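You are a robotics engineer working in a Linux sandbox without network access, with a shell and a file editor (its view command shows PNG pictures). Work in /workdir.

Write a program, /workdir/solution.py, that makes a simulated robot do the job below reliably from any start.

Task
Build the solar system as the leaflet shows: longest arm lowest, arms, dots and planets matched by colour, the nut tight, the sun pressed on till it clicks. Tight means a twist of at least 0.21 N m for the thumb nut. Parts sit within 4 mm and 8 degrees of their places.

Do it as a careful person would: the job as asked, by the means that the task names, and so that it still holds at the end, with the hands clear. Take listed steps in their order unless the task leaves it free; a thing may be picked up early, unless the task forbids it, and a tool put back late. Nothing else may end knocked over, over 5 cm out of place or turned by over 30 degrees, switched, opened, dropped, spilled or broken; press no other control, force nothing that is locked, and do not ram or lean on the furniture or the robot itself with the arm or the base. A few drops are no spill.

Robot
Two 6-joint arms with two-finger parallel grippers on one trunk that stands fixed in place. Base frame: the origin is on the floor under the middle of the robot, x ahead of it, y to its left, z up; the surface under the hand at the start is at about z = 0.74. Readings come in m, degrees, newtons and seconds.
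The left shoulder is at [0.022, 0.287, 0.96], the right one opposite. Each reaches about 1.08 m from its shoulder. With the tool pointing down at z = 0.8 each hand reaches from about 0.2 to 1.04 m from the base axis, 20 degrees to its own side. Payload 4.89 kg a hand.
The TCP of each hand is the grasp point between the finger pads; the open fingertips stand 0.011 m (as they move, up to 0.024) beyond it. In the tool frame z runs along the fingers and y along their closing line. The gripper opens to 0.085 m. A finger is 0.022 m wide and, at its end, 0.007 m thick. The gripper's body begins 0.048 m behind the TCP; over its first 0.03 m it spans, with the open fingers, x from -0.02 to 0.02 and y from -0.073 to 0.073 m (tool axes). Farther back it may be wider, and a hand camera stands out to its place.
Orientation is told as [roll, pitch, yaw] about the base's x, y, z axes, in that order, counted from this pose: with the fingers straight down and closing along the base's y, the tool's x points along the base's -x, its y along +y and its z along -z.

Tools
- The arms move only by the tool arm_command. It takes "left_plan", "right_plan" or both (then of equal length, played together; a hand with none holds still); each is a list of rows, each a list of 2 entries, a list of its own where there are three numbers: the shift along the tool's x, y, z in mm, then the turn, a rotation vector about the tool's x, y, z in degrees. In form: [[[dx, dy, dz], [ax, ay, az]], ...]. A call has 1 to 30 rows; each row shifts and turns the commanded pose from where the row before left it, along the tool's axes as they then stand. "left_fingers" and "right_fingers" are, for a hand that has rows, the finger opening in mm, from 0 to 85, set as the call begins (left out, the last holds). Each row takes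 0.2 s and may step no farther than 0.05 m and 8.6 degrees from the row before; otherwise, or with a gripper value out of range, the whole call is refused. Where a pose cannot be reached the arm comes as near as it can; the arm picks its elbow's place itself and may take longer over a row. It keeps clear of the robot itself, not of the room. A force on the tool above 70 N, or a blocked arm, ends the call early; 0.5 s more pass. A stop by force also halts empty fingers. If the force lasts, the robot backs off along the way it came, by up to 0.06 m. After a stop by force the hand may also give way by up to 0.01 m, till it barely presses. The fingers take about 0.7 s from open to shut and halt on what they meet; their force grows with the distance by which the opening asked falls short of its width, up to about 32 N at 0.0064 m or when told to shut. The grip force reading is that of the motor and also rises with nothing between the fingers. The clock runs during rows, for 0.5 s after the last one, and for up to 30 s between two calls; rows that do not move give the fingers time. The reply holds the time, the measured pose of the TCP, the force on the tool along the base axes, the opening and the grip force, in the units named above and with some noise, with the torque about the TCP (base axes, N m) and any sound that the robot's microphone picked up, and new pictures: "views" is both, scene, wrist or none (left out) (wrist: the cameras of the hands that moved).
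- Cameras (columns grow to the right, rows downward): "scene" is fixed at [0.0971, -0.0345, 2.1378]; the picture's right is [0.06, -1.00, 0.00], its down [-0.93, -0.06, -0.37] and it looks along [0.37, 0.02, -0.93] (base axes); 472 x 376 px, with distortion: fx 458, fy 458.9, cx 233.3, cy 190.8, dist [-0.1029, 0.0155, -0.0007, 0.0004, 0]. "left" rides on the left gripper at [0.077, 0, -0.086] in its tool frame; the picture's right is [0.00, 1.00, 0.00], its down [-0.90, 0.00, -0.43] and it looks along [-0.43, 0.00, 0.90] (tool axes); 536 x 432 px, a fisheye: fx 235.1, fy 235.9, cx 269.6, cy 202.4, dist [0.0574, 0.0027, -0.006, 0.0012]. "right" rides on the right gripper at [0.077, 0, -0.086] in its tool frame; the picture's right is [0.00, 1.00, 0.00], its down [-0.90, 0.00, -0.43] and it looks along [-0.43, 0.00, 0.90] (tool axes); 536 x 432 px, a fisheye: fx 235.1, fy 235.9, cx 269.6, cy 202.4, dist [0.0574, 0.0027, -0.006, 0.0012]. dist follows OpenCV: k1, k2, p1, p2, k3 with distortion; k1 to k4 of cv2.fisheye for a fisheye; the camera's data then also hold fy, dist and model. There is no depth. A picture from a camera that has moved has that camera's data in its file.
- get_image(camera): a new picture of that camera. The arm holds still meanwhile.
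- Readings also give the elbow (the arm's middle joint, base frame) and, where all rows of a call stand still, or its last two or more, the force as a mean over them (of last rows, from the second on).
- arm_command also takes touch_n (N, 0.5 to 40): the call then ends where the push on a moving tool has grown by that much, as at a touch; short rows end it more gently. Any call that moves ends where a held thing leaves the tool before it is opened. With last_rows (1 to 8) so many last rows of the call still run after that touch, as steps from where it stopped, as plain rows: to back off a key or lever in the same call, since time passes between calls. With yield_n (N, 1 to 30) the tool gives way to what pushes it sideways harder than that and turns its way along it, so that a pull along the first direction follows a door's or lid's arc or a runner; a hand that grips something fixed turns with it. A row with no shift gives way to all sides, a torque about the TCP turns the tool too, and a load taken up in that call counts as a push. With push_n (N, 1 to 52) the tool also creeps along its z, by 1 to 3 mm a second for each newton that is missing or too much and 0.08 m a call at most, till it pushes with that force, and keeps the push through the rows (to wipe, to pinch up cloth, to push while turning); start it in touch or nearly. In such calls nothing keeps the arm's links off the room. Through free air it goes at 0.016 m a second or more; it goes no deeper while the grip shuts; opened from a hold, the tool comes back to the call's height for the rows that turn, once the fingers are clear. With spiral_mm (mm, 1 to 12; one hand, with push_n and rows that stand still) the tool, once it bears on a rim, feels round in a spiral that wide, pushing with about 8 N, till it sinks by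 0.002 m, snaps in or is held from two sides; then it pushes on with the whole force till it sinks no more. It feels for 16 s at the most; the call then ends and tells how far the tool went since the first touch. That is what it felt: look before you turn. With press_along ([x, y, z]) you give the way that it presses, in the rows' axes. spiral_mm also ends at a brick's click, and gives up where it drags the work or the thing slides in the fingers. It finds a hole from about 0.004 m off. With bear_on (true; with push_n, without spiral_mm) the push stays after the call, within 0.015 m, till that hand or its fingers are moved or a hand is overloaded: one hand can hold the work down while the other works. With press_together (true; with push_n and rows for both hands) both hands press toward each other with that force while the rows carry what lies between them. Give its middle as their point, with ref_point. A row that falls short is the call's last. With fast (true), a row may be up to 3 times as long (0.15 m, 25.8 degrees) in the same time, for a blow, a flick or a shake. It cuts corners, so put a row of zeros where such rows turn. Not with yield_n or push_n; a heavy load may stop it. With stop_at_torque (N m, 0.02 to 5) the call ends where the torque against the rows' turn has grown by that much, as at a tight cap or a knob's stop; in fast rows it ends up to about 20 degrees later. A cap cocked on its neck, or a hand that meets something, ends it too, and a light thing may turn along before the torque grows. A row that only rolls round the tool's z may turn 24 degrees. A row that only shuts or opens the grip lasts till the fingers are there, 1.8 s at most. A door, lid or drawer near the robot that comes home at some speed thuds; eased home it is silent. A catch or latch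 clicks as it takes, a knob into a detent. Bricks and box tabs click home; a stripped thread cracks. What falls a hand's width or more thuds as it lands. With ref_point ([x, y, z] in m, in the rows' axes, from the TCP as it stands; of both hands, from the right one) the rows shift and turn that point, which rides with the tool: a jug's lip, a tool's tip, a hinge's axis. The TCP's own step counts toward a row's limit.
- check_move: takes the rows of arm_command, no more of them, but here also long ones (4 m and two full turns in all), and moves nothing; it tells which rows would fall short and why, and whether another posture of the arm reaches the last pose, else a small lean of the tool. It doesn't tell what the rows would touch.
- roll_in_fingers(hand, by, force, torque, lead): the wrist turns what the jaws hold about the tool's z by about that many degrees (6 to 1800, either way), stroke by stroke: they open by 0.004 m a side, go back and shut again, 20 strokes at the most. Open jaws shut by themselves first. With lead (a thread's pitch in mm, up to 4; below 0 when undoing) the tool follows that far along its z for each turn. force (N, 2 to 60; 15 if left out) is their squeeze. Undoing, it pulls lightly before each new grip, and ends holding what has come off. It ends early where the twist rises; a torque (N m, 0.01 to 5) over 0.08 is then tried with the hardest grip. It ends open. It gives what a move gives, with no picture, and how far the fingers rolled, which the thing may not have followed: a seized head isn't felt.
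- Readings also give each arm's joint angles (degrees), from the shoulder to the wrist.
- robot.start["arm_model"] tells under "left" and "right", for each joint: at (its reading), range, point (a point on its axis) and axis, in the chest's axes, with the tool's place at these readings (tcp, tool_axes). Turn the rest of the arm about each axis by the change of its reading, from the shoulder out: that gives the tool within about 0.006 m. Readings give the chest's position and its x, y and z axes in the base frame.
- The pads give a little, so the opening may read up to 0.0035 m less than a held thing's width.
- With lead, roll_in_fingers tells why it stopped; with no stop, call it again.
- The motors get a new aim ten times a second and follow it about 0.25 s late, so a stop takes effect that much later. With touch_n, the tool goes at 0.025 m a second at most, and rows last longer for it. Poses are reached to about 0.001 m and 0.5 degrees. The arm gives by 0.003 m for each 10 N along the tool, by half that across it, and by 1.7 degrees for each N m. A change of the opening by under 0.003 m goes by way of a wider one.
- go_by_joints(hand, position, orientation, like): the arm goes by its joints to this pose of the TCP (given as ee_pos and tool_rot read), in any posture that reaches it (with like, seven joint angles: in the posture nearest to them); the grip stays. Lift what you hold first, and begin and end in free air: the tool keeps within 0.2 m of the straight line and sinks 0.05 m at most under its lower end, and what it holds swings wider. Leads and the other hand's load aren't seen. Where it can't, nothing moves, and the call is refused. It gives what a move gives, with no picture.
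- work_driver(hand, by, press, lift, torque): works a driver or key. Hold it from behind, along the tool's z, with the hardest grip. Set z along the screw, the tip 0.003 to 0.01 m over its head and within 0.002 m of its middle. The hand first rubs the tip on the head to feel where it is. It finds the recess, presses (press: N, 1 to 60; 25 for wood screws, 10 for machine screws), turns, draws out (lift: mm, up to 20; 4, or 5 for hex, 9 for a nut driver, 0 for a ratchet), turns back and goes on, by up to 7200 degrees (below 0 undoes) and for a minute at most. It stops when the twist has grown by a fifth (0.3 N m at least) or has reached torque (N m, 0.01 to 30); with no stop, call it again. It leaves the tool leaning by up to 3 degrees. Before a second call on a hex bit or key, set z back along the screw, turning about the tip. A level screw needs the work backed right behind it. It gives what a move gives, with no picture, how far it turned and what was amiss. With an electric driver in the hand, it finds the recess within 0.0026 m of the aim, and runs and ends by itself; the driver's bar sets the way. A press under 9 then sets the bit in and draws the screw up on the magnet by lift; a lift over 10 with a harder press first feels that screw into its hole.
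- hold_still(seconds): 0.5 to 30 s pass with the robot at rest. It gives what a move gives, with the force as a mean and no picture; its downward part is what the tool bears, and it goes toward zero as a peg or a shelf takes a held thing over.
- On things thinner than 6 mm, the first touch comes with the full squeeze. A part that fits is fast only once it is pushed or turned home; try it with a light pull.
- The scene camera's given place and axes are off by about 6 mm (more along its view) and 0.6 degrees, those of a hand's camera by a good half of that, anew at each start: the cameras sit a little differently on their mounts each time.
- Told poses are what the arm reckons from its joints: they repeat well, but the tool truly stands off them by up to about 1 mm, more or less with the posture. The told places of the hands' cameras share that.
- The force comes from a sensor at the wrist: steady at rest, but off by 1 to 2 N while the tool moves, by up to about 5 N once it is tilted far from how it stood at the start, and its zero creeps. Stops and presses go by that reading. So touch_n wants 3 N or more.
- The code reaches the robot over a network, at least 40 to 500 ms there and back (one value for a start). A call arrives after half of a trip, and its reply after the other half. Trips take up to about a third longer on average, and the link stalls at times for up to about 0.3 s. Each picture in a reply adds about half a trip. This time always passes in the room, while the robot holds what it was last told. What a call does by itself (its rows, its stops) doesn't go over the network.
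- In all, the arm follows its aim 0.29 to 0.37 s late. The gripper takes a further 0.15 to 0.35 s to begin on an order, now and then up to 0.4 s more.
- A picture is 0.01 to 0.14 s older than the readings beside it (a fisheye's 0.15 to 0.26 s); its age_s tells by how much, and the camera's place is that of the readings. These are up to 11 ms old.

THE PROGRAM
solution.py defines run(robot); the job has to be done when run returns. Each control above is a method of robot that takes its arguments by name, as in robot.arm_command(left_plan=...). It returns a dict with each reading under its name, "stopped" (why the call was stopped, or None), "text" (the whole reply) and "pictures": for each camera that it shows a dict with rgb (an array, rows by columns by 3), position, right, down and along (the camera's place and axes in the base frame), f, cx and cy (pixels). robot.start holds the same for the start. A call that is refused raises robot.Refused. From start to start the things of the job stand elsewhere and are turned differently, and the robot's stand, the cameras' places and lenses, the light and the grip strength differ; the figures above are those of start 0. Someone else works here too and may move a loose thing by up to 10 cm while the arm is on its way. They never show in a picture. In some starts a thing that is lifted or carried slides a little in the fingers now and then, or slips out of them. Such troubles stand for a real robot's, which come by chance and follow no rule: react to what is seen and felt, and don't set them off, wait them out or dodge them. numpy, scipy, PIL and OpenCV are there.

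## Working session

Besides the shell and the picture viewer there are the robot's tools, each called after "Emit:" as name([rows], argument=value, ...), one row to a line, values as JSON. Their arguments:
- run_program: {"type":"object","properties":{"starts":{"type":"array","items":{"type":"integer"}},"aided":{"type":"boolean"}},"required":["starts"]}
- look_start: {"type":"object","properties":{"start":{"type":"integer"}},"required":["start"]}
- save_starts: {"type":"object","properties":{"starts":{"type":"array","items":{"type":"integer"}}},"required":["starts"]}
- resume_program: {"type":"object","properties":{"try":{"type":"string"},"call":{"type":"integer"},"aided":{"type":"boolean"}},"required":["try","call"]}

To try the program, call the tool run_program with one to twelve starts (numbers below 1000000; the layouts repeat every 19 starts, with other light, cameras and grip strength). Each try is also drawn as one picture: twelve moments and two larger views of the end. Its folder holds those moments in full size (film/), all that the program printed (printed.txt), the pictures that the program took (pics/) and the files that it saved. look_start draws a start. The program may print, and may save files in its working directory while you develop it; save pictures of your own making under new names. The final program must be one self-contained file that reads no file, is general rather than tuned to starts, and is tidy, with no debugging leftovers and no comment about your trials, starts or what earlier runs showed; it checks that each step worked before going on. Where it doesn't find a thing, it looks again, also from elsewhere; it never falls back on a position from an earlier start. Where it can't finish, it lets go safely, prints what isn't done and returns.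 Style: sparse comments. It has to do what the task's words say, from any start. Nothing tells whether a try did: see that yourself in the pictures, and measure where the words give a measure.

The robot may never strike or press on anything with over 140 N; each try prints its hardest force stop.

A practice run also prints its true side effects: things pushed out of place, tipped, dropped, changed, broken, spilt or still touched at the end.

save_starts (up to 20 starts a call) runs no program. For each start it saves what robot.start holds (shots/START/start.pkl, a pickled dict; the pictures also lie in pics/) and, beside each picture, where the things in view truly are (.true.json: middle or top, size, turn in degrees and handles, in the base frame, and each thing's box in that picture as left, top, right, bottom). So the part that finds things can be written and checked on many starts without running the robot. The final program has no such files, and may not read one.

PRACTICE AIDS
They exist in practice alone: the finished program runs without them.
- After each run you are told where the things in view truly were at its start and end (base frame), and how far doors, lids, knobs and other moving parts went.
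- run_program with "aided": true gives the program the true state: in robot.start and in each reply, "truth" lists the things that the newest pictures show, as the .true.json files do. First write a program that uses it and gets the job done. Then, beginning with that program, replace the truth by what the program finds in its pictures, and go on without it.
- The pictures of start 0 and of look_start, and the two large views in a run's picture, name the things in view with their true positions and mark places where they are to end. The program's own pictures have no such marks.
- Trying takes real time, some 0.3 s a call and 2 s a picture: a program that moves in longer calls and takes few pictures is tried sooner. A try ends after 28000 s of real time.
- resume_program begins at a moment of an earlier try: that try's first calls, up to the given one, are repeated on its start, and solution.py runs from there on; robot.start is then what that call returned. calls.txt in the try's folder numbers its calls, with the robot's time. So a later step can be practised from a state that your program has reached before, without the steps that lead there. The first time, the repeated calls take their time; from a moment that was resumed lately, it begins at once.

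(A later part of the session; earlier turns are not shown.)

```bash
cd /workdir && cat src/c_finding.py src/d_robot.py
```

```text
# ---------------------------------------------------------------- finding things

CELL, CORNER, CELLS = 2.5 * MM, np.array([0.31, -0.64]), (336, 512)


def best_views(views, point, count):
    showing = [view for view in views if view.shows(point)]
    return sorted(showing, key=lambda view: np.linalg.norm(view.eye - point))[:count]


def mosaic(views, images, height):
    """The views' images laid on a level plane as seen from above; nearer cameras count more."""
    xs, ys = ((np.arange(0, count, 4) + 1.5) * CELL + low for count, low in zip(CELLS, CORNER))
    coarse = np.stack(np.meshgrid(xs, ys, [height], indexing='ij'), -1)[:, :, 0]
    total, weights = 0.0, 1e-3
    for view, image in zip(views, images):
        pixels = cv2.resize(view.project(coarse).astype(np.float32), CELLS[::-1])
        weight = cv2.resize(((coarse - view.eye) ** 2).sum(2).astype(np.float32) ** -3, CELLS[::-1])
        weight = (weight * cv2.remap(view.clear, pixels, None, cv2.INTER_NEAREST)).T
        total, weights = total + weight * cv2.remap(image, pixels, None, cv2.INTER_LINEAR).T, weights + weight
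    return np.ascontiguousarray((total / weights).T)


def peaks(scores, count):
    """The cells with the highest scores, no two of them close together."""
    rows, columns = np.nonzero(scores >= cv2.dilate(scores, np.ones((9, 9), np.uint8)))
    order = np.argsort(-scores[rows, columns])[:count]
    return list(zip(rows[order], columns[order]))


def stencil(footprint):
    """A filter for the mean over a footprint less the mean over a band round it."""
    half = int((np.abs(footprint[:, :2]).max(1) + footprint[:, 3]).max() / CELL) + 5
    masks = np.zeros((3, 2 * half + 1, 2 * half + 1), np.uint8)
    for mask, extra in zip(masks, (-0.5, 0.3, 2.3)):
        for x, y, _, radius in footprint / CELL:
            cv2.circle(mask, (int((y + half) * 8), int((x + half) * 8)), int((radius + extra) * 8), 1, -1, shift=3)
    band = masks[2] > masks[1]
    return (masks[0] / masks[0].sum() - band / band.sum()).astype(np.float32)


def roundness(image, radius):
    """How well the edges of a mosaic follow a circle round each cell."""
    dx, dy = np.gradient(image[..., :3], axis=(0, 1))
    power = (dx * dx + dy * dy).sum(2) + 0.004
    x, y = np.mgrid[-14:15, -14:15] * CELL
    band, phase = np.exp(-((np.hypot(x, y) - radius) / CELL) ** 2), 2 * np.arctan2(y, x)
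    return (cv2.filter2D((dx * dx - dy * dy).sum(2) / power, -1, band * np.cos(phase) / band.sum())
            + cv2.filter2D(2 * (dx * dy).sum(2) / power, -1, band * np.sin(phase) / band.sum()))


def resting_turns(thing, fallen):
    """The ways in which a thing may lie."""
    tipped = {'arm': (90, -90), 'nut': (85, 180)}.get(thing.kind, ()) if fallen else ()
    return [turn(X, degrees) for degrees in (0, *tipped)]


def guesses(thing, views, fallen):
    """Rough poses where the pictures show the thing's colour in the shape of its footprint, with their scores."""
    images = [likeness(colours_of(view), thing.colour, strict=True) for view in views]
    found = []
    for rest in resting_turns(thing, fallen):
        height = -thing.lowest(frame((0, 0, 0), rest)) + (15 * MM if thing.kind == 'ring' else 0)
        bulk = thing.beads(frame(height * Z, rest))
        bottoms = bulk[:, 2] - bulk[:, 3]
        footprint = bulk[bottoms < bottoms.min() + (7 if rest[2, 2] > 0.5 else 20) * MM]
        level = TABLE + footprint[:, 2].mean() + 3 * MM
        size = (np.linalg.norm(footprint[:, :2], axis=1) + footprint[:, 3]).max()
        image, bonus = mosaic(views, images, level), 0
        if thing.kind in ROUND and abs(rest[2, 2]) > 0.5:
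            inside = ramp(cv2.filter2D(image, -1, np.maximum(stencil(footprint), 0)), 0, 0.5)
            image, bonus = 0.6 * image, 0.5 * inside * roundness(mosaic(views, map(colours_of, views), level), size)
            sectors = [[0]]
        else:
            middles = {'leaflet': (0,), 'board': (0, 90), 'stand': (0, 90)}.get(thing.kind, (0, 90, 180, 270))
            sectors = [middle + span(-45, 45, math.degrees(7 * MM / size)) for middle in middles]
        for yaws in sectors:
            scores = [cv2.filter2D(image, -1, stencil(carry_beads(spun(yaw), footprint))) + bonus for yaw in yaws]
            for cell in peaks(np.max(scores, axis=0), 6 if size > 0.08 else 20):
                score, yaw = max(zip((plane[cell] for plane in scores), yaws))
                found.append((frame(np.r_[CORNER + np.array(cell) * CELL, TABLE + height], turn(Z, yaw) @ rest), score))
    return sorted(found, key=lambda guess: -guess[1])


def settled(thing, pose):
    """The pose in which a thing comes to rest on the table."""
    if thing.kind != 'ball' and pose[2, 2] > 0.99:
        pose = aligned(pose, Z)
    return shifted(pose, (TABLE - thing.lowest(pose)) * Z)


def locate(thing, pose, views, others, shift):
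    """Fits a thing that lies within a few times this shift (mm) of a pose."""
    if thing.kind in ROUND:
        freedom = loose(shift, shift * 2, shift * 3 if thing.bodies or thing.rims else 0)
    elif pose[2, 2] < 0.99:
        freedom = loose(shift, shift, shift * 2, shift)
    else:
        pose, freedom = settled(thing, pose), loose(shift, 0.1, 0, shift * (2 if thing.kind == 'stand' else 0.7))
    starts = [pose]
    if thing.name == 'saturn':
        starts += [frame(pose[:3, 3], turn(heading(yaw), lean)) for yaw in range(0, 360, 60) for lean in (40, 80)]
    fits = [fit(thing, start, views, freedom, others, rough=True) for start in starts]
    return max(fits, key=lambda found: found[1] + 0.03 * (found is fits[0]))


def likeliest(thing, tries, views, others, count=12):
    """Of the first guesses that leave room for the other things (spheres), the one that fits best, and its merit."""
    best = None, 0.0
    for pose, score in tries:
        if not count or best[1] > 0.6 + 0.3 * score:
            break
        lifted = (shifted(pose, lift * MM * Z) for lift in ((0, 10, 20) if thing.kind in ROUND else (0,)))
        pose = next((p for p in lifted if gap(thing.beads(p), others) > -7 * MM), None)
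        if pose is None:
            continue
        count -= 1
        near = best_views(views, thing.beads(pose)[:, :3].mean(0), 8 if thing.kind == 'leaflet' else 5)
        pose, share = locate(thing, pose, near, others, 3)
        merit = 0.7 * share + 0.3 * score
        if merit > best[1] and thing.lowest(pose) > TABLE - 4 * MM and gap(thing.beads(pose), others) > -6 * MM:
            best = pose, merit
    return best


def find_hole(ball, centre, view):
    """The direction from a ball's centre to its hole, or None if the hole does not face the camera."""
    brightness = colours_of(view)[..., :3].max(2)
    radius = (4.6 if ball.name == 'sun' else 3.3) * MM
    facing = swing(Z, view.eye - centre)
    rings = np.stack([circle(r, ball.foot, count=16) for r in (radius / 3, radius - 0.8 * MM, radius + 0.9 * MM)])

    def rings_at(spots):
        z = np.c_[spots, np.sqrt(1 - (spots ** 2).sum(1))]
        x = unit(np.cross(Y, z))
        points = centre + rings.reshape(-1, 3) @ np.stack([x, np.cross(z, x), z], 1) @ facing.T
        pixels = view.project(points).astype(np.float32)
        values = cv2.remap(brightness, pixels, None, cv2.INTER_LINEAR) * view.lookup(view.clear, pixels).min(1)[:, None]
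        return z @ facing.T, *values.reshape(-1, 3, 16).transpose(1, 0, 2)

    step = 0.5 * MM / ball.foot
    spots = grid(span(-0.85, 0.85, step), span(-0.85, 0.85, step), [0])[:, :2]
    spots = spots[np.linalg.norm(spots, axis=1) < 0.85]
    _, middle, inner, outer = rings_at(spots)
    rim = np.percentile(outer, 25, axis=1)
    darkness = (rim - np.maximum(middle.mean(1), inner.mean(1))) / (rim + 0.08)
    fine = grid(span(-step, step, step / 5), span(-step, step, step / 5), [0])[:, :2]
    directions, _, inner, outer = rings_at(spots[darkness.argmax()] + fine)
    find_hole.darkness = darkness.max()  #DBG
    return directions[np.argmax(outer.mean(1) - inner.mean(1))] if darkness.max() > 0.15 else None


def find_dots(base, views):
    """The pose of the base, up to eighths of a turn, from its circle of dots, and how well it fits."""
    image = mosaic(views, [np.minimum(colours_of(view)[..., :3].max(2), 1.1) for view in views], TABLE + BASE_TOP)
    x, y = np.mgrid[-33:34, -33:34] * CELL
    radius, phase = np.hypot(x, y), 8 * np.arctan2(y, x)
    band, face = np.abs(radius - DOT_CIRCLE) < 8 * MM, np.abs(radius - 38 * MM) < 12 * MM
    real, imaginary, plain = (cv2.filter2D(image, -1, kernel / mask.sum()) for kernel, mask in
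                              ((band * np.cos(phase), band), (band * np.sin(phase), band), (face, face)))
    found = []
    for cell in peaks(np.hypot(real, imaginary) * ramp(plain, 1.1, 0.7), 3):
        yaw = bearing((real[cell], imaginary[cell])) / 8
        pose = frame(np.r_[CORNER + np.array(cell) * CELL, TABLE], turn(Z, yaw))
        found.append(fit(base, pose, best_views(views, pose[:3, 3], 4), loose(3, 3, 0, 3)))
    return max(found, key=lambda result: result[1])


def dot_places(pose):
    return carry(pose, circle(DOT_CIRCLE, BASE_TOP, count=8))


def dot_likeness(pose, views):
    """How well each dot, counted round from the pose's x axis, matches each arm's colour."""
    spots = dot_places(pose)[:, None] + circle(7 * MM, 0, count=8)
    colours = np.concatenate([np.where(view.shows(spots)[..., None], view.lookup(colours_of(view), view.project(spots)),
                                       np.nan) for view in best_views(views, pose[:3, 3], 6)], axis=1)
    colours = np.nanmedian(np.concatenate([colours, np.full((8, 1, 4), 0.5)], axis=1), axis=1)
    brightness = {'white': 0.3, 'grey': -0.3}
    return np.stack([likeness(colours, name) + brightness.get(name, 0) * colours[:, 1] for name in ARMS], 1)


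def calibrate(camera, base, views):
    """Finds where a camera sits on its tool from pictures of the base. Returns the base's pose and the misfit."""
    sightings = []
    for view in views:
        pose, share = find_dots(base, [view])
        if share > 0.4:
            eighths = round((bearing(base.pose[:, 0]) - bearing(pose[:, 0])) / 45)
            pose = pose @ spun(45 * eighths)
            pose, share = fit(base, pose, [view], loose(3, 5, 3, 3), base.beads(pose)[base.bulk[:, 2] > BASE_TOP])
            shown = view.shows(dot_places(pose))
            if share > 0.7 and shown.sum() > 4:
                sightings.append((view, shown, view.project(dot_places(pose))[shown]))
    if len(sightings) < 5:
        return base.pose, math.inf

    def misses(change):
        camera.mount = nudged(CAMERA, change[:6])
        places = dot_places(nudged(base.pose, change[6:] @ loose(1, 0, 0, 1)))
        return np.concatenate([(view.project(places[shown]) - pixels).ravel() for view, shown, pixels in sightings]
                              + [change[:3] * 0.02, change[3:6] * 0.2])

    change = least_squares(misses, np.zeros(9), loss='soft_l1', f_scale=0.3).x
    return nudged(base.pose, change[6:] @ loose(1, 0, 0, 1)), misses(change).std()
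# ---------------------------------------------------------------- the robot

SIDES = {'left': 1, 'right': -1}
ROOMY = 12 * MM
# Between trunk, walls and table.
WRIST_SPACE = np.array([(0.2, -0.74, TABLE + 0.06), (1.06, 0.72, 1.6)])


def shoulder(side):
    return np.array([0.06, 0.42 * SIDES[side], 0.96])


def wrist_axes(side, position, z):
    """For a tool's place and direction: the axes of the first and of the second wrist joint."""
    reach = position - 0.242 * z - shoulder(side)
    offset = math.degrees(math.asin(0.134 / max(0.14, math.hypot(reach[0], reach[1]))))
    first = heading(bearing(reach) + SIDES[side] * offset + 90)
    return first, unit(cross(z, first))


def spin_of(side, pose):
    """The angle of the last joint."""
    x, z = pose[:3, 0], pose[:3, 2]
    second = wrist_axes(side, pose[:3, 3], z)[1]
    return math.degrees(math.atan2(cross(x, second) @ z, -second @ x))


def tool_pose(side, position, z, spin):
    x = turn(z, spin) @ -wrist_axes(side, position, z)[1]
    return frame(position, np.c_[x, cross(z, x), z])


def links(side, pose, strict=True):
    """Spheres that fill the arm from the shoulder to the gripper, or None where it can't take the pose."""
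    z = pose[:3, 2]
    first, second = wrist_axes(side, pose[:3, 3], z)
    root, wrist, inward = shoulder(side), pose[:3, 3] - 0.242 * z, -SIDES[side] * first
    knuckle = wrist - 0.1 * second
    line = knuckle - 0.134 * inward - root
    length = math.sqrt(line @ line)
    if strict and not (0.24 < length < 0.8 and abs(z @ first) < 0.94 and z[2] < 0.1 and abs(spin_of(side, pose)) < 162):
        return None
    along = min(0.425, (0.425 ** 2 - 0.392 ** 2 + length ** 2) / (2 * length))
    elbow = root + (along * line + math.sqrt(0.425 ** 2 - along ** 2) * cross(line, first)) / length
    joints = np.array([root + 0.138 * inward, elbow + 0.138 * inward, elbow, root + line, knuckle - 0.14 * inward,
                       knuckle - 0.018 * second, wrist - 0.018 * z, wrist + 0.06 * z])
    along = np.r_[span(0, 1, 0.125), 1.5, span(2, 3, 0.1), span(4, 7, 0.25)]
    radii = np.interp(along, (1, 2, 2.2, 4), (0.065, 0.06, 0.046, 0.044))
    return np.stack([np.interp(along, range(8), column) for column in joints.T] + [radii], 1)


def gripper_bottom(pose, width):
    low, high = gripper_boxes(round(width / MM))
    return pose[2, 3] + np.minimum(low * pose[2, :3], high * pose[2, :3]).sum(1).min()


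@functools.lru_cache(maxsize=None)
def gripper_beads(width_mm):
    found = []
    for low, high in zip(*gripper_boxes(width_mm)):
        cell = (high - low) / np.ceil((high - low) / 0.028)
        found.append(beads(grid(*map(np.arange, low + cell / 2, high, cell)), np.linalg.norm(cell) / 2))
    return np.vstack(found)


def finger_beads(width):
    tip = fingertip(width)
    sides = np.outer((-1, 1), width / 2 + np.array([3.5, 9.5]) * MM).ravel()
    return beads(grid(span(-8 * MM, 8 * MM, 4 * MM), sides, span(tip - 0.05, tip - 3 * MM, 4 * MM)), 4.5 * MM)


def gripper_gap(pose, width, obstacles, rise=0.0):
    """Least distance (up to ROOMY) from the gripper to the obstacles while it rises from a pose.

    The pads are placed exactly and have to work close to things, so their distance counts threefold.
    """
    low, high = gripper_boxes(round(width / MM))
    down = -pose[2, :3] + 1e-9
    centres, radii = (obstacles[:, :3] - pose[:3, 3]) @ pose[:3, :3], obstacles[:, 3]
    near = ((obstacles[:, :2] - pose[:2, 3] + 0.07 * pose[:2, 2]) ** 2).sum(1) < (0.125 + radii) ** 2
    near &= obstacles[:, 2] + radii + ROOMY > gripper_bottom(pose, width)
    centres, radii = centres[near], radii[near]
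    middle = ((low + high) / 2 - centres[:, None]) / down
    half = ((high - low) / 2 + radii[:, None, None] + ROOMY) / np.abs(down)
    enter, leave = np.maximum((middle - half).max(2), 0), np.minimum((middle + half).min(2), rise)
    bead, box = np.nonzero(enter <= leave)
    if not len(bead):
        return ROOMY
    points = centres[bead] + np.linspace(enter[bead, box], leave[bead, box], 12 if rise else 1)[..., None] * down
    outside = np.maximum(np.maximum(low[box] - points, points - high[box]), 0)
    return min(ROOMY, ((np.sqrt((outside ** 2).sum(2)) - radii[bead]) * np.where((box == 0) | (box == 5), 3, 1)).min())


def sweep(side, start, end):
    """Poses at short steps from start to end, with the last joint turning evenly."""
    spins = spin_of(side, start), spin_of(side, end)
    distance, lean = apart(start, end)[0], angle(start[:3, 2], end[:3, 2])
    count = 1 + int(max(distance / 0.015, lean / 4, abs(spins[1] - spins[0]) / 5))
    hinge = cross(start[:3, 2], end[:3, 2])
    return [tool_pose(side, start[:3, 3] * (1 - t) + end[:3, 3] * t, turn(hinge, lean * t) @ start[:3, 2],
                      spins[0] * (1 - t) + spins[1] * t) for t in np.arange(1, count + 1) / count]


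def paced(poses):
    """A path cut into the longest rows allowed, with a gentle start and a gentle end."""
    efforts = [max(distance / 0.046, turned / 7.9, 1e-6) for distance, turned in map(apart, poses, poses[1:])]
    reached = np.r_[0, np.cumsum(efforts)]
    total = reached[-1]
    marks = np.r_[span(0.5, total - 0.5, 1.0) if total > 1 else [], total - 0.08, total]
    rows = []
    for mark in np.interp(marks[marks > 0], reached, range(len(poses))):
        index = min(int(mark), len(poses) - 2)
        a, b = poses[index:index + 2]
        rows.append(nudged(a, np.r_[(b - a)[:3, 3] / MM, rotvec(b[:3, :3] @ a[:3, :3].T)] * (mark - index)))
    return rows


class Hand:
    """One arm: where it is, what it holds (and how, in the tool frame), and its moves."""

    def __init__(self, robot, side):
        self.robot, self.side = robot, side
        self.camera = Camera()
        self.home = frame((0.42, 0.5 * SIDES[side], 1.08), pointing(0))
        self.held = self.hold = None
        self.inspected, self.failures, self.heard = False, 0, ''
        self.read(robot.start)

    def read(self, reply):
        self.reply = reply
        turned = Rotation.from_euler('xyz', reply[self.side + '_tool_rot'], degrees=True).as_matrix()
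        self.pose = frame(reply[self.side + '_ee_pos'], turned @ pointing(0))
        self.width = min(reply[self.side + '_width'], 0.085)
        self.force = np.array(reply.get(self.side + '_mean force', reply[self.side + '_wrist_force']))
        self.stopped = reply.get('stopped') or ''
        self.heard += str(reply.get('heard') or '')

    def play(self, poses, width=None, **options):
        """Sends the poses as rows, until a call is stopped."""
        poses = [self.pose] + poses
        for first in range(0, len(poses) - 1, 30):
            part = poses[first:first + 31]
            steps = [inverse(a) @ b for a, b in zip(part, part[1:])]
            order = {self.side + '_plan': [[(s[:3, 3] / MM).round(4).tolist(), rotvec(s[:3, :3]).round(4).tolist()]
                                           for s in steps]}
            if width is not None:
                order[self.side + '_fingers'] = float(np.clip(width / MM, 0, 85))
            self.read(self.robot.arm_command(**order, **options))
            if 'left the tool' in self.stopped and self.held:
                raise Trouble('%s slipped out of the fingers' % self.held.name)
            if self.stopped:
                return

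    def move(self, pose, width=None):
        self.follow(sweep(self.side, self.pose, pose), width)

    def follow(self, path, width=None):
        self.play(paced([self.pose] + path) + path[-1:], width)
        if self.stopped or apart(self.pose, path[-1])[0] > 0.015:
            raise Trouble('the %s hand did not get there: %s' % (self.side, self.stopped or 'out of reach'))

    def rise(self, distance):
        self.move(shifted(self.pose, distance * Z))

    def lower(self, pose, force, step=5 * MM, **options):
        """Goes down to a pose from straight above it, or until something is touched. Returns the way left."""
        heights = span(max(self.pose[2, 3] - pose[2, 3], 1e-4), 0, step)[1:]
        self.play([shifted(pose, height * Z) for height in heights], touch_n=force, **options)
        return self.pose[2, 3] - pose[2, 3]

    def slide(self, height, force, step, sideways):
        """Goes down a post or pin to this height, giving way to it sideways. Returns the way left."""
        while True:
            left = self.pose[2, 3] - height
            self.lower(shifted(self.pose, -min(left, 25 * step) * Z), force, step, yield_n=sideways)
            print('  slide', (self.pose[2, 3] - height) / MM, self.pose[:2, 3] / MM, self.reply[self.side + '_tool_rot'], self.force, self.stopped)  #DBG
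            if self.stopped or left < 25 * step or self.pose[2, 3] - height > left - step:
                return self.pose[2, 3] - height

    def grip(self, width):
        self.play([self.pose] * 2, width)

    def take(self, thing):
        self.held, self.hold = thing, inverse(self.pose) @ thing.pose
        self.inspected, self.failures = False, 0

    def release(self, opening):
        self.held.pose = self.pose @ self.hold
        self.held = None
        self.grip(opening)

    def roll(self, degrees, torque, lead):
        self.read(self.robot.roll_in_fingers(hand=self.side, by=degrees, torque=torque, lead=lead))
        return self.reply

    def back_off(self, height):
        """Rises out of whatever the hand is in, with what it still holds."""
        self.inspected, self.failures = False, self.failures + 1
        if self.held and self.width < 5 * MM:
            self.held.pose = self.held = None
        if self.pose[2, 3] < height:
            if not self.held:
                self.grip(min(self.width + 8 * MM, 0.085))
            self.rise(height - self.pose[2, 3])

    def look(self):
        self.play([self.pose], views='wrist')
        view = View(self.camera, self.reply['pictures'][self.side], self.pose[:3, 3], self.width)
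        view.held, view.load = self.held, carry_beads(view.tool, self.load())
        return view

    def load(self):
        return self.held.beads(self.hold) if self.held else NOTHING

    def beads(self):
        """Spheres round the whole arm and its load."""
        gripper = np.vstack([gripper_beads(round(self.width / MM)), self.load()])
        return np.vstack([links(self.side, self.pose, strict=False), carry_beads(self.pose, gripper)])

    def room(self, pose, width, obstacles, rise=0.0, load=NOTHING):
        """Least distance (up to ROOMY) from arm, gripper and load to anything, while the hand rises from a pose."""
        arm = links(self.side, pose)
        if arm is None or gripper_bottom(pose, width) < TABLE or links(self.side, shifted(pose, rise * Z)) is None:
            return -1.0
        wrist = arm[-13:, :3]
        least = min((wrist - WRIST_SPACE[0]).min(), (WRIST_SPACE[1] - wrist).min(),
                    gripper_gap(pose, width, obstacles, rise))
        if least > 0:
            least = min(least, gap(arm, obstacles, rise) - 4 * MM, gripper_gap(pose, width, arm[10:21]) * 2 - ROOMY)
        if least > 0 and len(load):
            least = min(least, gap(carry_beads(pose, load), np.vstack([obstacles, arm[:-6]]), rise))
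        return least

    def travel(self, goal, obstacles, width=None):
        """Goes to a pose by the lowest way that is clear."""
        if max(apart(self.pose, goal)[0] / MM, apart(self.pose, goal)[1]) < 1 and abs((width or self.width) - self.width) < MM:
            return
        load = self.load()
        opening = max(self.width, width or 0)
        start = self.pose

        def room(pose):
            return self.room(pose, opening, obstacles, load=load)

        def raised(pose, height):
            rises = span(max(0.0, height - pose[2, 3]), 0.0, 0.02)
            poses = (shifted(pose, rise * Z) for rise in rises)
            return next((p for p in poses if links(self.side, p) is not None), pose)

        def ways():
            distance, turned = apart(start, goal)
            if distance < 0.15 and turned < 30:
                yield [start, goal]
            spin = (spin_of(self.side, start) + spin_of(self.side, goal)) / 2
            middle = (start + goal)[:2, 3] / 2
            for via in (None, middle, middle - (0.12, 0), (middle + self.home[:2, 3]) / 2, self.home[:2, 3]):
                for height in (0.99, 1.06, 1.14):
                    detour = [] if via is None else [tool_pose(self.side, np.r_[via, height], -Z, spin)]
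                    yield [start, raised(start, height), *detour, raised(goal, height), goal]

        best, widest = None, 0.0
        for corners in ways():
            path = [pose for a, b in zip(corners, corners[1:]) for pose in sweep(self.side, a, b)]
            least = ROOMY
            for pose in path:
                # Close to the ends of the way, the hand has to make do with the room that is there.
                slack = max(0.03 - d - 0.003 * t for d, t in (apart(pose, start), apart(pose, goal)))
                if slack < 0.01:
                    least = min(least, room(pose) + max(0.0, slack))
                if least <= widest:
                    break
            else:
                best, widest = path, least
            if widest > 0.8 * ROOMY:
                break
        if best is None:
            raise Trouble('no clear way for the %s hand' % self.side)
        self.follow(best, width)
```

```bash
cd /workdir && cat src/e_scene.py src/f_planning.py
```

```text
# ---------------------------------------------------------------- the scene

def looking_at(point, rotation, distance):
    """The tool pose, with these axes, whose camera looks straight at a point."""
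    return frame(point - rotation @ carry(CAMERA, distance * Z), rotation)


class Scene:
    """What is known about the things on the table, and the looks that keep it true."""

    def __init__(self, robot):
        self.hands = [Hand(robot, side) for side in SIDES]
        self.things = make_things()
        self.base = self.things['base']
        self.dots = self.area = None
        self.survey_yaws = itertools.cycle((-30, 40, -80, 0))

    def other(self, hand):
        return self.hands[1 - self.hands.index(hand)]

    def beads(self, *without):
        without += tuple(hand.held for hand in self.hands)
        return np.vstack([NOTHING] + [thing.beads() for thing in self.things.values()
                                      if thing.pose is not None and thing not in without])

    def obstacles(self, hand, *without):
        return np.vstack([self.beads(*without), self.other(hand).beads()])

    def go(self, hand, pose, width=None):
        hand.travel(pose, self.obstacles(hand), width)

    def park(self, hand):
        if apart(hand.pose, hand.home)[0] > 0.02:
            self.go(hand, hand.home)

    def viewpoint(self, hand, point, spin, distance):
        """A pose from which the camera looks down on a point, leaning towards the shoulder no more than it must."""
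        obstacles = self.obstacles(hand)
        for lean in range(0, 61, 10):
            z = pointing(bearing(shoulder(hand.side) - point), lean)[:, 2]
            pose = frame(point)
            for _ in range(3):
                pose = looking_at(point, tool_pose(hand.side, pose[:3, 3], z, spin)[:3, :3], distance)
            if hand.room(pose, 0.085, obstacles, 0.02) >= ROOMY:
                break
        return pose

    def look_from(self, hand, poses):
        """Pictures from those of the poses that the hand can take."""
        views = []
        for pose in poses:
            if hand.room(pose, 0.085, self.obstacles(hand), load=hand.load()) >= ROOMY:
                self.go(hand, pose, None if hand.held else 0.085)
                views.append(hand.look())
        return views

    def survey(self, yaw=0):
        views = []
        for hand in self.hands:
            self.park(self.other(hand))
            sign = SIDES[hand.side]
            stops = ((0.5, 0.42), (0.66, 0.4), (0.82, 0.38), (0.82, 0.1), (0.66, 0.16), (0.5, 0.13))
            views += self.look_from(hand, [frame((x, y * sign, 1.03), pointing(yaw * sign)) for x, y in stops])
        return views

    def place_base(self, pose):
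        for thing in self.things.values():
            if thing.mounted:
                thing.pose = pose @ inverse(self.base.pose) @ thing.pose
        self.base.pose = pose

    def find_base(self, views):
        pose, share = find_dots(self.base, views)
        if share < 0.4:
            raise Trouble('the base is not in sight')
        pose[2, 3] = TABLE
        if self.dots:
            match = dot_likeness(pose, views)
            places = np.array(list(self.dots.values()))
            eighths = np.argmax([match[(places + k) % 8, range(8)].sum() for k in range(8)])
            pose = pose @ spun(45 * eighths)
        self.place_base(pose)

    def learn_camera(self, hand, views):
        """Pictures of the base from all round, from which the camera's true place is worked out."""
        self.park(self.other(hand))
        own = [view for view in views if view.camera is hand.camera]
        for attempt in range(4):
            centre = self.base.position + BASE_TOP * Z
            angles = ((-150, 0.38), (-100, 0.3), (-50, 0.3), (0, 0.4), (50, 0.3), (100, 0.38), (150, 0.3))
            new = self.look_from(hand, [self.viewpoint(hand, centre, spin * (1 - 0.1 * attempt), distance)
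                                        for spin, distance in angles])
            self.find_base(new[-2:])
            for batch in (own + new, new):
                pose, misfit = calibrate(hand.camera, self.base, batch)
                print(hand.side, len(batch), 'misfit %.2f' % misfit, (hand.camera.mount - CAMERA)[:3, 3] / MM)  #DBG
                if misfit < 0.45:
                    self.base.pose = pose
                    return new
                hand.camera.mount = CAMERA
        raise Trouble('the pictures of the %s camera do not agree' % hand.side)

    def other_guesses(self, thing):
        """Colours say little against the wood, so there every place is tried."""
        found = []
        for name, x, y, top in (('stand', 14, 28, 15), ('board', 98, 42, 10)):
            support = self.things[name]
            if thing.kind in ROUND and support.pose is not None:
                spots = grid(span(-x, x, 14), span(-y, y, 14), [top]) * MM + thing.foot * Z
                found += [(frame(spot), 0.2) for spot in carry(support.pose, spots)]
        return found

    def find(self, views, thorough=True):
        """Looks in the pictures for all things whose place is not known. The surest are settled first."""
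        for last, leasts in [(False, (0.75, 0.65, 0.55))] + [(True, (0.55, 0.48, 0.42))] * thorough:
            missing = [thing for thing in self.things.values() if thing.pose is None]
            tries = {thing: guesses(thing, views, fallen=last or len(missing) < 6) for thing in missing}
            for least, thing in itertools.product(leasts, missing):
                if thing.pose is None:
                    extra = self.other_guesses(thing) if last else []
                    pose, merit = likeliest(thing, extra + tries[thing], views, self.beads(), 12 + len(extra))
                    if merit > (least if thing.kind in ROUND else max(0.42, least - 0.12)):
                        thing.pose, thing.axis_known = pose, thing.kind != 'ball'
                        thing.merit = merit  #DBG

    def first_look(self):
        """Finds everything, and learns the cameras' places, the dots' colours and where parts may be put down."""
        views = []
        for yaw in (0, -60, 60):
            views += self.survey(yaw)
            if find_dots(self.base, views)[1] >= 0.4:
                break
        self.find_base(views)
        leaflet = self.things['leaflet']
        leaflet.pose = likeliest(leaflet, guesses(leaflet, views, False), views, self.beads())[0]
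        for hand in reversed(self.hands):
            close = self.learn_camera(hand, views)
            views += close
        self.dots = dict(zip(ARMS, linear_sum_assignment(-dot_likeness(self.base.pose, close).T)[1]))
        self.find(views)
        if any(thing.pose is None for thing in self.things.values()):
            self.find(views + self.survey(-60))
        spots = self.beads(leaflet)[:, :2]
        self.area = spots.min(0), spots.max(0)

    def look_again(self):
        """A new look at the whole table, each time from other places."""
        views = self.survey(next(self.survey_yaws))
        self.find_base(views)
        for thing in self.lying():
            if not self.confirm(thing, best_views(views, thing.beads()[:, :3].mean(0), 5)):
                thing.pose = None
        self.find(views)

    def lying(self):
        held = [hand.held for hand in self.hands]
        return [thing for thing in self.things.values() if thing.pose is not None and not thing.mounted
                and thing not in held and thing.kind not in ('base', 'leaflet')]

    def confirm(self, thing, views):
        """Whether a thing still lies where it did, or nearly; its pose is brought up to date."""
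        others = self.beads(thing)
        for shift in (1, 4):
            pose, share = locate(thing, thing.pose, views, others, shift)
            thing.share = share  #DBG
            if share > 0.5 and thing.lowest(pose) > TABLE - 4 * MM:
                thing.pose = pose
                return True
        return False

    def follow_base(self, views):
        """Brings the pose of the base up to date. Returns how far it has moved."""
        before = self.base.pose
        for attempt in range(2):
            others = np.vstack([self.beads(self.base), self.base.beads()[self.base.bulk[:, 2] > BASE_TOP]])
            start = shifted(self.base.pose, (TABLE - self.base.position[2]) * Z)
            pose, share = fit(self.base, start, views, loose(3, 0.5, 0, 2), others)
            self.base.share = share  #DBG
            if share > 0.5:
                self.place_base(pose)
                distance, turned = apart(before, pose)
                return distance + turned * MM
            self.find_base(views[-1:])
        raise Trouble('the base is not clearly seen')

    def follow_neighbours(self, views, point, *without):
        """Brings up to date the things near a point that the pictures show well."""
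        gone = {}
        for thing in self.lying():
            spots, others = thing.beads()[:, :3], self.beads(thing)
            if thing not in without and np.linalg.norm(spots[:, :2] - point[:2], axis=1).min() < 0.2:
                spots = spots[::1 + len(spots) // 20]
                showing = [view for view in views if np.mean(
                    view.shows(spots) & ~hidden(spots, view.eye, np.vstack([others, view.load]))) > 0.7]
                before = thing.pose
                if showing and not self.confirm(thing, showing):
                    gone[thing] = before
                elif len(showing) < 2 and np.abs(thing.beads() - thing.beads(before)).max() < 4 * MM:
                    thing.pose = before
        for thing in gone:
            thing.pose = None
        if gone:
            self.find(views, thorough=False)
            print('gone', [(t.name, round(t.share, 2), t.pose is not None and round(apart(t.pose, p)[0], 3)) for t, p in gone.items()])  #DBG
        for thing, pose in gone.items():
            if thing.pose is None:
                thing.pose = pose
# ---------------------------------------------------------------- choosing grips and places

CARRY_HEIGHT = TABLE + 0.2
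STACK_TOP = BASE_TOP + len(ARMS) * HUB_HEIGHT
SUN_HEIGHT = 173 * MM
# How much wider than a thing the fingers are opened, and the cost of that choice.
OPENINGS = ((12 * MM, 0.0), (7 * MM, 0.3))

Grip = collections.namedtuple('Grip', 'cost hand pose width opening')


def cheapest(grips, surcharge):
    """The grip whose cost is least once its surcharge is added, or None if all are impossible."""
    best = None
    for grip in sorted((grip for grip in grips if grip.cost < math.inf), key=lambda grip: grip.cost):
        if best and grip.cost >= best.cost:
            break
        cost = grip.cost + surcharge(grip)
        if cost < (best.cost if best else math.inf):
            best = grip._replace(cost=cost)
    return best


def crowding(room):
    return 3 * (1 - room / ROOMY) ** 2 if room > 3 * MM else math.inf


def strain(hand, pose, steady):
    """The cost of a tool pose. A hand that is steady over its work would rather not turn."""
    reach = pose[:3, 3] - shoulder(hand.side)
    stretch = ramp(np.linalg.norm(reach - 0.242 * pose[:3, 2]), 0.7, 0.85)
    return ((angle(pose[:3, 2], -Z) / 70) ** 2 + max(0.0, -pose[2, 0]) + reach @ reach + 0.4 * stretch ** 2
            + 0.2 * (spin_of(hand.side, pose) / 160) ** 4 + steady * min(0.5, apart(hand.pose, pose)[1] / 30))


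def pinch(point, rotation, width, drop=None, depth=None):
    """The tool pose that has a point between its pads: so deep, or with their lowest corner so far below it."""
    dx, _, dz = -rotation[2]
    margin = 11 * MM
    if depth is None:
        margin = min(margin, drop / (abs(dx) + min(abs(dx), dz) + 1e-9))
        depth = (drop - margin * abs(dx)) / max(dz, 0.1)
    return frame(point - rotation @ (math.copysign(11 * MM - margin, dx), 0, fingertip(width) - depth), rotation)


def arm_pinches(arm, mounting):
    hub, rotation = carry(arm.pose, arm.waist), arm.pose[:3, :3]
    if arm.axis[2] > 0.7:
        for yaw, offset, pitch in itertools.product((0, 180), range(-40, 41, 10), (-37, -25, 0, 25, 35, 45, 55, 65)):
            if abs(offset) <= 25 + 15 * ramp(abs(pitch), 15, 35):
                yield (offset / 80) ** 2, pinch(hub, rotation @ pointing(yaw + offset, pitch), arm.girth, 4 * MM), arm.girth
    if not mounting:
        riser = carry(arm.pose, arm.seat - 17 * MM * Z)
        for yaw, pitch in itertools.product((90, -90), (-60, -45, 45, 60)):
            yield 0.5, pinch(riser, rotation @ pointing(yaw, pitch), 9 * MM, min(8 * MM, riser[2] - TABLE - MM)), 9 * MM


def ball_pinches(ball):
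    point, width = carry(ball.pose, ball.waist), ball.girth
    for yaw, pitch in itertools.product(range(0, 360, 15), (-35, -20, 0, 20, 35, 50, 65)):
        rotation = pointing(bearing(ball.axis) + yaw, pitch)
        askew = 3 * abs(rotation[:, 1] @ ball.axis) if ball.bodies else 0.0
        yield askew, pinch(point, rotation, width, min(ball.foot - 2 * MM, 10 * MM)), width
        yield askew + 0.4, pinch(point, rotation, width, depth=3.5 * MM), width
        if pitch:
            yield askew + 0.6, pinch(point, rotation, width, 4 * MM), width


def disc_pinches(disc):
    point, width = carry(disc.pose, disc.waist), disc.girth
    tilt = angle(disc.axis, Z)
    level = turn(Z, bearing(disc.axis)) @ turn(Y, tilt)
    pitches = (0, 25, 45) if tilt < 40 else range(-180, 180, 20)
    for yaw, pitch, (cost, drop) in itertools.product(range(0, 360, 10), pitches, ((0.0, 6 * MM), (0.3, 3.5 * MM))):
        rotation = level @ pointing(yaw, pitch)
        if rotation[2, 2] < -0.4:
            yield cost, pinch(point, rotation, width, min(drop, point[2] - TABLE - 0.5 * MM)), width


def pinches(thing, mounting):
    """Ways to take hold of a thing: their cost, the tool's pose and the width between the pads."""
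    if thing.kind == 'arm':
        return arm_pinches(thing, mounting)
    return ball_pinches(thing) if thing.kind == 'ball' else disc_pinches(thing)


def setting_down(thing, hold, width):
    """How far from upright a held thing has to be set down, and the tool's pitch for that."""
    axis = hold[:3, 2]
    ideal = math.degrees(math.atan2(axis[0], -axis[2]))
    for pitch in sorted([np.clip(ideal, -45, 65), *range(-30, 61, 10)], key=lambda p: -axis @ pointing(0, p)[2]):
        tool = frame((0, 0, 0), pointing(0, pitch))
        if gripper_bottom(tool, width) > thing.lowest(tool @ hold) - MM:
            return angle(tool[:3, :3] @ axis, Z), pitch
    return angle(axis, -Z), 0


class Planner(Scene):
    """Where each part belongs, and by which grip it gets there."""

    def __init__(self, robot):
        super().__init__(robot)
        planets = [name for name in BALLS if name != 'sun']
        self.parts = [self.things[name] for name in [c + ' arm' for c in ARMS] + ['nut', *planets, 'ring', 'sun']]
        self.reserved = NOTHING

    def support(self, part):
        if part.kind == 'ring':
            return self.things['saturn']
        if part.kind == 'ball' and part.name != 'sun':
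            return self.things[BALLS[part.name][0] + ' arm']
        return self.base

    def goal(self, part):
        """A part's pose in the finished model."""
        support = self.support(part)
        pose = support.pose if support.mounted or support is self.base else self.goal(support)
        if part.kind == 'arm':
            height = BASE_TOP + self.parts.index(part) * HUB_HEIGHT
            return pose @ frame(height * Z, turn(Z, 45 * self.dots[part.colour]))
        if support.kind == 'arm':
            return frame(carry(pose, support.seat) + part.foot * Z)
        return frame(pose[:3, 3] + {'nut': STACK_TOP + part.foot, 'ring': 0.0, 'sun': SUN_HEIGHT}[part.name] * Z)

    def entry(self, part):
        """How far above its goal a part first meets its support."""
        if self.support(part) is self.base:
            return TABLE + POST_TOP - self.goal(part)[2, 3] + part.foot
        return self.support(part).radius + part.foot if part.kind == 'ring' else PIN_LENGTH

    def placing(self, hand, thing, hold, width, goals, obstacles, steady=False):
        """The best way to let go of a thing at one of the goals (cost and pose)."""
        grips = []
        for cost, goal in goals:
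            pose = goal @ inverse(hold)
            cost += strain(hand, pose, steady)
            grips += [Grip(cost + price, hand, pose, width, width + extra) for extra, price in OPENINGS]

        def surcharge(grip):
            goal = grip.pose @ hold
            rise = max(0.06, CARRY_HEIGHT - goal[2, 3])
            return crowding(hand.room(grip.pose, grip.opening, np.vstack([obstacles, thing.beads(goal)]), rise))

        return cheapest(grips, surcharge)

    def mounting(self, hand, part, hold, width, obstacles, steady=False):
        if abs(hold[1, 2]) > 0.35 or width < 15 * MM:
            return None
        goal = self.goal(part)
        goals = [(8 * hold[1, 2] ** 2, goal @ spun(yaw)) for yaw in range(0, 360, 15 if part.kind in ROUND else 360)]
        return self.placing(hand, part, hold, width, goals, obstacles, steady)

    def plan(self, thing, mounting, hands=None, steady=False, ignored=()):
        """The best grip for a thing that is to be mounted, or else put aside."""
        obstacles = self.beads(thing, *ignored)
        everything = np.vstack([obstacles, thing.beads()])
        rise = max(0.06, CARRY_HEIGHT - thing.position[2])
        grips = []
        for cost, pose, width in pinches(thing, mounting):
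            hold = inverse(pose) @ thing.pose
            if mounting:
                cost += (angle(hold[:3, 2], -Z) / 70) ** 2 if hold[2, 2] < 0 else math.inf
            elif thing.axis[2] < 0.95:
                cost += setting_down(thing, hold, width)[0] / (10 if thing.kind == 'arm' else 25)
            for hand in hands or self.hands:
                effort = strain(hand, pose, steady)
                grips += [Grip(cost + effort + price, hand, pose, width, width + extra) for extra, price in OPENINGS]

        def surcharge(grip):
            cost = crowding(min(grip.hand.room(grip.pose, grip.opening, everything, rise),
                                gripper_gap(grip.pose, grip.width, obstacles, rise)))
            if mounting and cost < math.inf:
                place = self.mounting(grip.hand, thing, inverse(grip.pose) @ thing.pose, grip.width, obstacles)
                cost += place.cost - (angle(place.pose[:3, 2], -Z) / 70) ** 2 if place else math.inf
            return cost

        return cheapest(grips, surcharge)

    def loose_parts(self, *without):
        return [part for part in self.lying() if part in self.parts and part not in without]

    def in_the_way(self, part):
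        """Loose parts that lie where an arm belongs or would be trapped under it."""
        if part.kind != 'arm':
            return []
        goal = self.goal(part)
        place = part.beads(shifted(goal, (TABLE - goal[2, 3]) * Z))
        return [other for other in self.loose_parts(part) if gap(place, other.beads(), 0.2) < 15 * MM]

    def lying_on(self, thing):
        lifted = thing.beads(shifted(thing.pose, 6 * MM * Z))
        return [other for other in self.loose_parts(thing) if gap(lifted, other.beads(), 0.1) < -1.5 * MM
                and other.lowest(other.pose) + other.foot > thing.lowest(thing.pose) + thing.foot]

    def next_grip(self, part):
        """What to take next so that a part can be mounted: the thing, whether it is for mounting, and the grip."""
        hindrances = self.lying_on(part) or self.in_the_way(part)
        if not hindrances:
            grip = self.plan(part, True)
            if grip:
                return part, True, grip
            others = sorted(self.loose_parts(part), key=lambda other: gap(part.beads(), other.beads(), limit=0.2))
            ideal = self.plan(part, True, ignored=others)
            if ideal:
                place = self.mounting(ideal.hand, part, inverse(ideal.pose) @ part.pose, ideal.width,
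                                      self.beads(part, *others))
                self.reserved = np.vstack([carry_beads(grip.pose, gripper_beads(50)) for grip in (ideal, place)])
                hindrances = [other for other in others if any(
                    grip.hand.room(grip.pose, grip.opening, other.beads(), 0.18) < 4 * MM for grip in (ideal, place))]
            hindrances += [part] + others[:4]
        for hindrance in hindrances:
            for thing in self.lying_on(hindrance) + [hindrance]:
                grip = self.plan(thing, False)
                if grip:
                    return thing, False, grip
        raise Trouble('no way to take hold of ' + part.name)

    def free_places(self, hand):
        """Poses on the table for the thing in a hand, with their costs: the freer and the handier the better."""
        thing = hand.held
        taken = [self.beads(), self.reserved] + [arm.beads(self.goal(arm)) for arm in self.parts[:len(ARMS)]]
        free = np.ones(CELLS, np.uint8)
        for x, y, _, radius in (np.vstack(taken) - np.r_[CORNER, 0, 0]) / CELL:
            cv2.circle(free, (round(y), round(x)), round(radius), 0, -1)
        room = cv2.distanceTransform(free, cv2.DIST_L2, 5) * CELL
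        spots = grid(*(span(low, high, 0.02) for low, high in zip(*self.area)), [0])
        tilt, pitch = setting_down(thing, hand.hold, hand.width)
        found = []
        for yaw in range(0, 360, 30):
            rest = frame((0, 0, 0), pointing(yaw, pitch) @ hand.hold[:3, :3])
            if thing.kind != 'ball' and tilt < 25:
                rest = aligned(rest, Z)
            bottom = min(thing.lowest(rest), gripper_bottom(rest @ inverse(hand.hold), hand.width) - MM)
            bulk = thing.beads(rest)[::3]
            points = spots[:, None, :2] + bulk[:, :2]
            cells = np.clip(((points - CORNER) / CELL).astype(int), 0, np.array(CELLS) - 1)
            clear = (room[cells[..., 0], cells[..., 1]] - bulk[:, 3]).min(1)
            inside = (np.minimum(points - self.area[0], self.area[1] - points).min(2) - bulk[:, 3]).min(1)
            costs = (5 * ramp(clear, 0.11, 0.0) ** 2 + ramp(inside, 0.06, 0.0)
                     + 4 * ((spots[:, :2] - (0.62, 0.1 * SIDES[hand.side])) ** 2).sum(1))
            usable = np.nonzero((clear > 12 * MM) & (inside > 0))[0]
            found += [(costs[k], shifted(rest, spots[k] + (TABLE - bottom) * Z))
                      for k in usable[np.argsort(costs[usable])[:60:2]]]
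        return found
```

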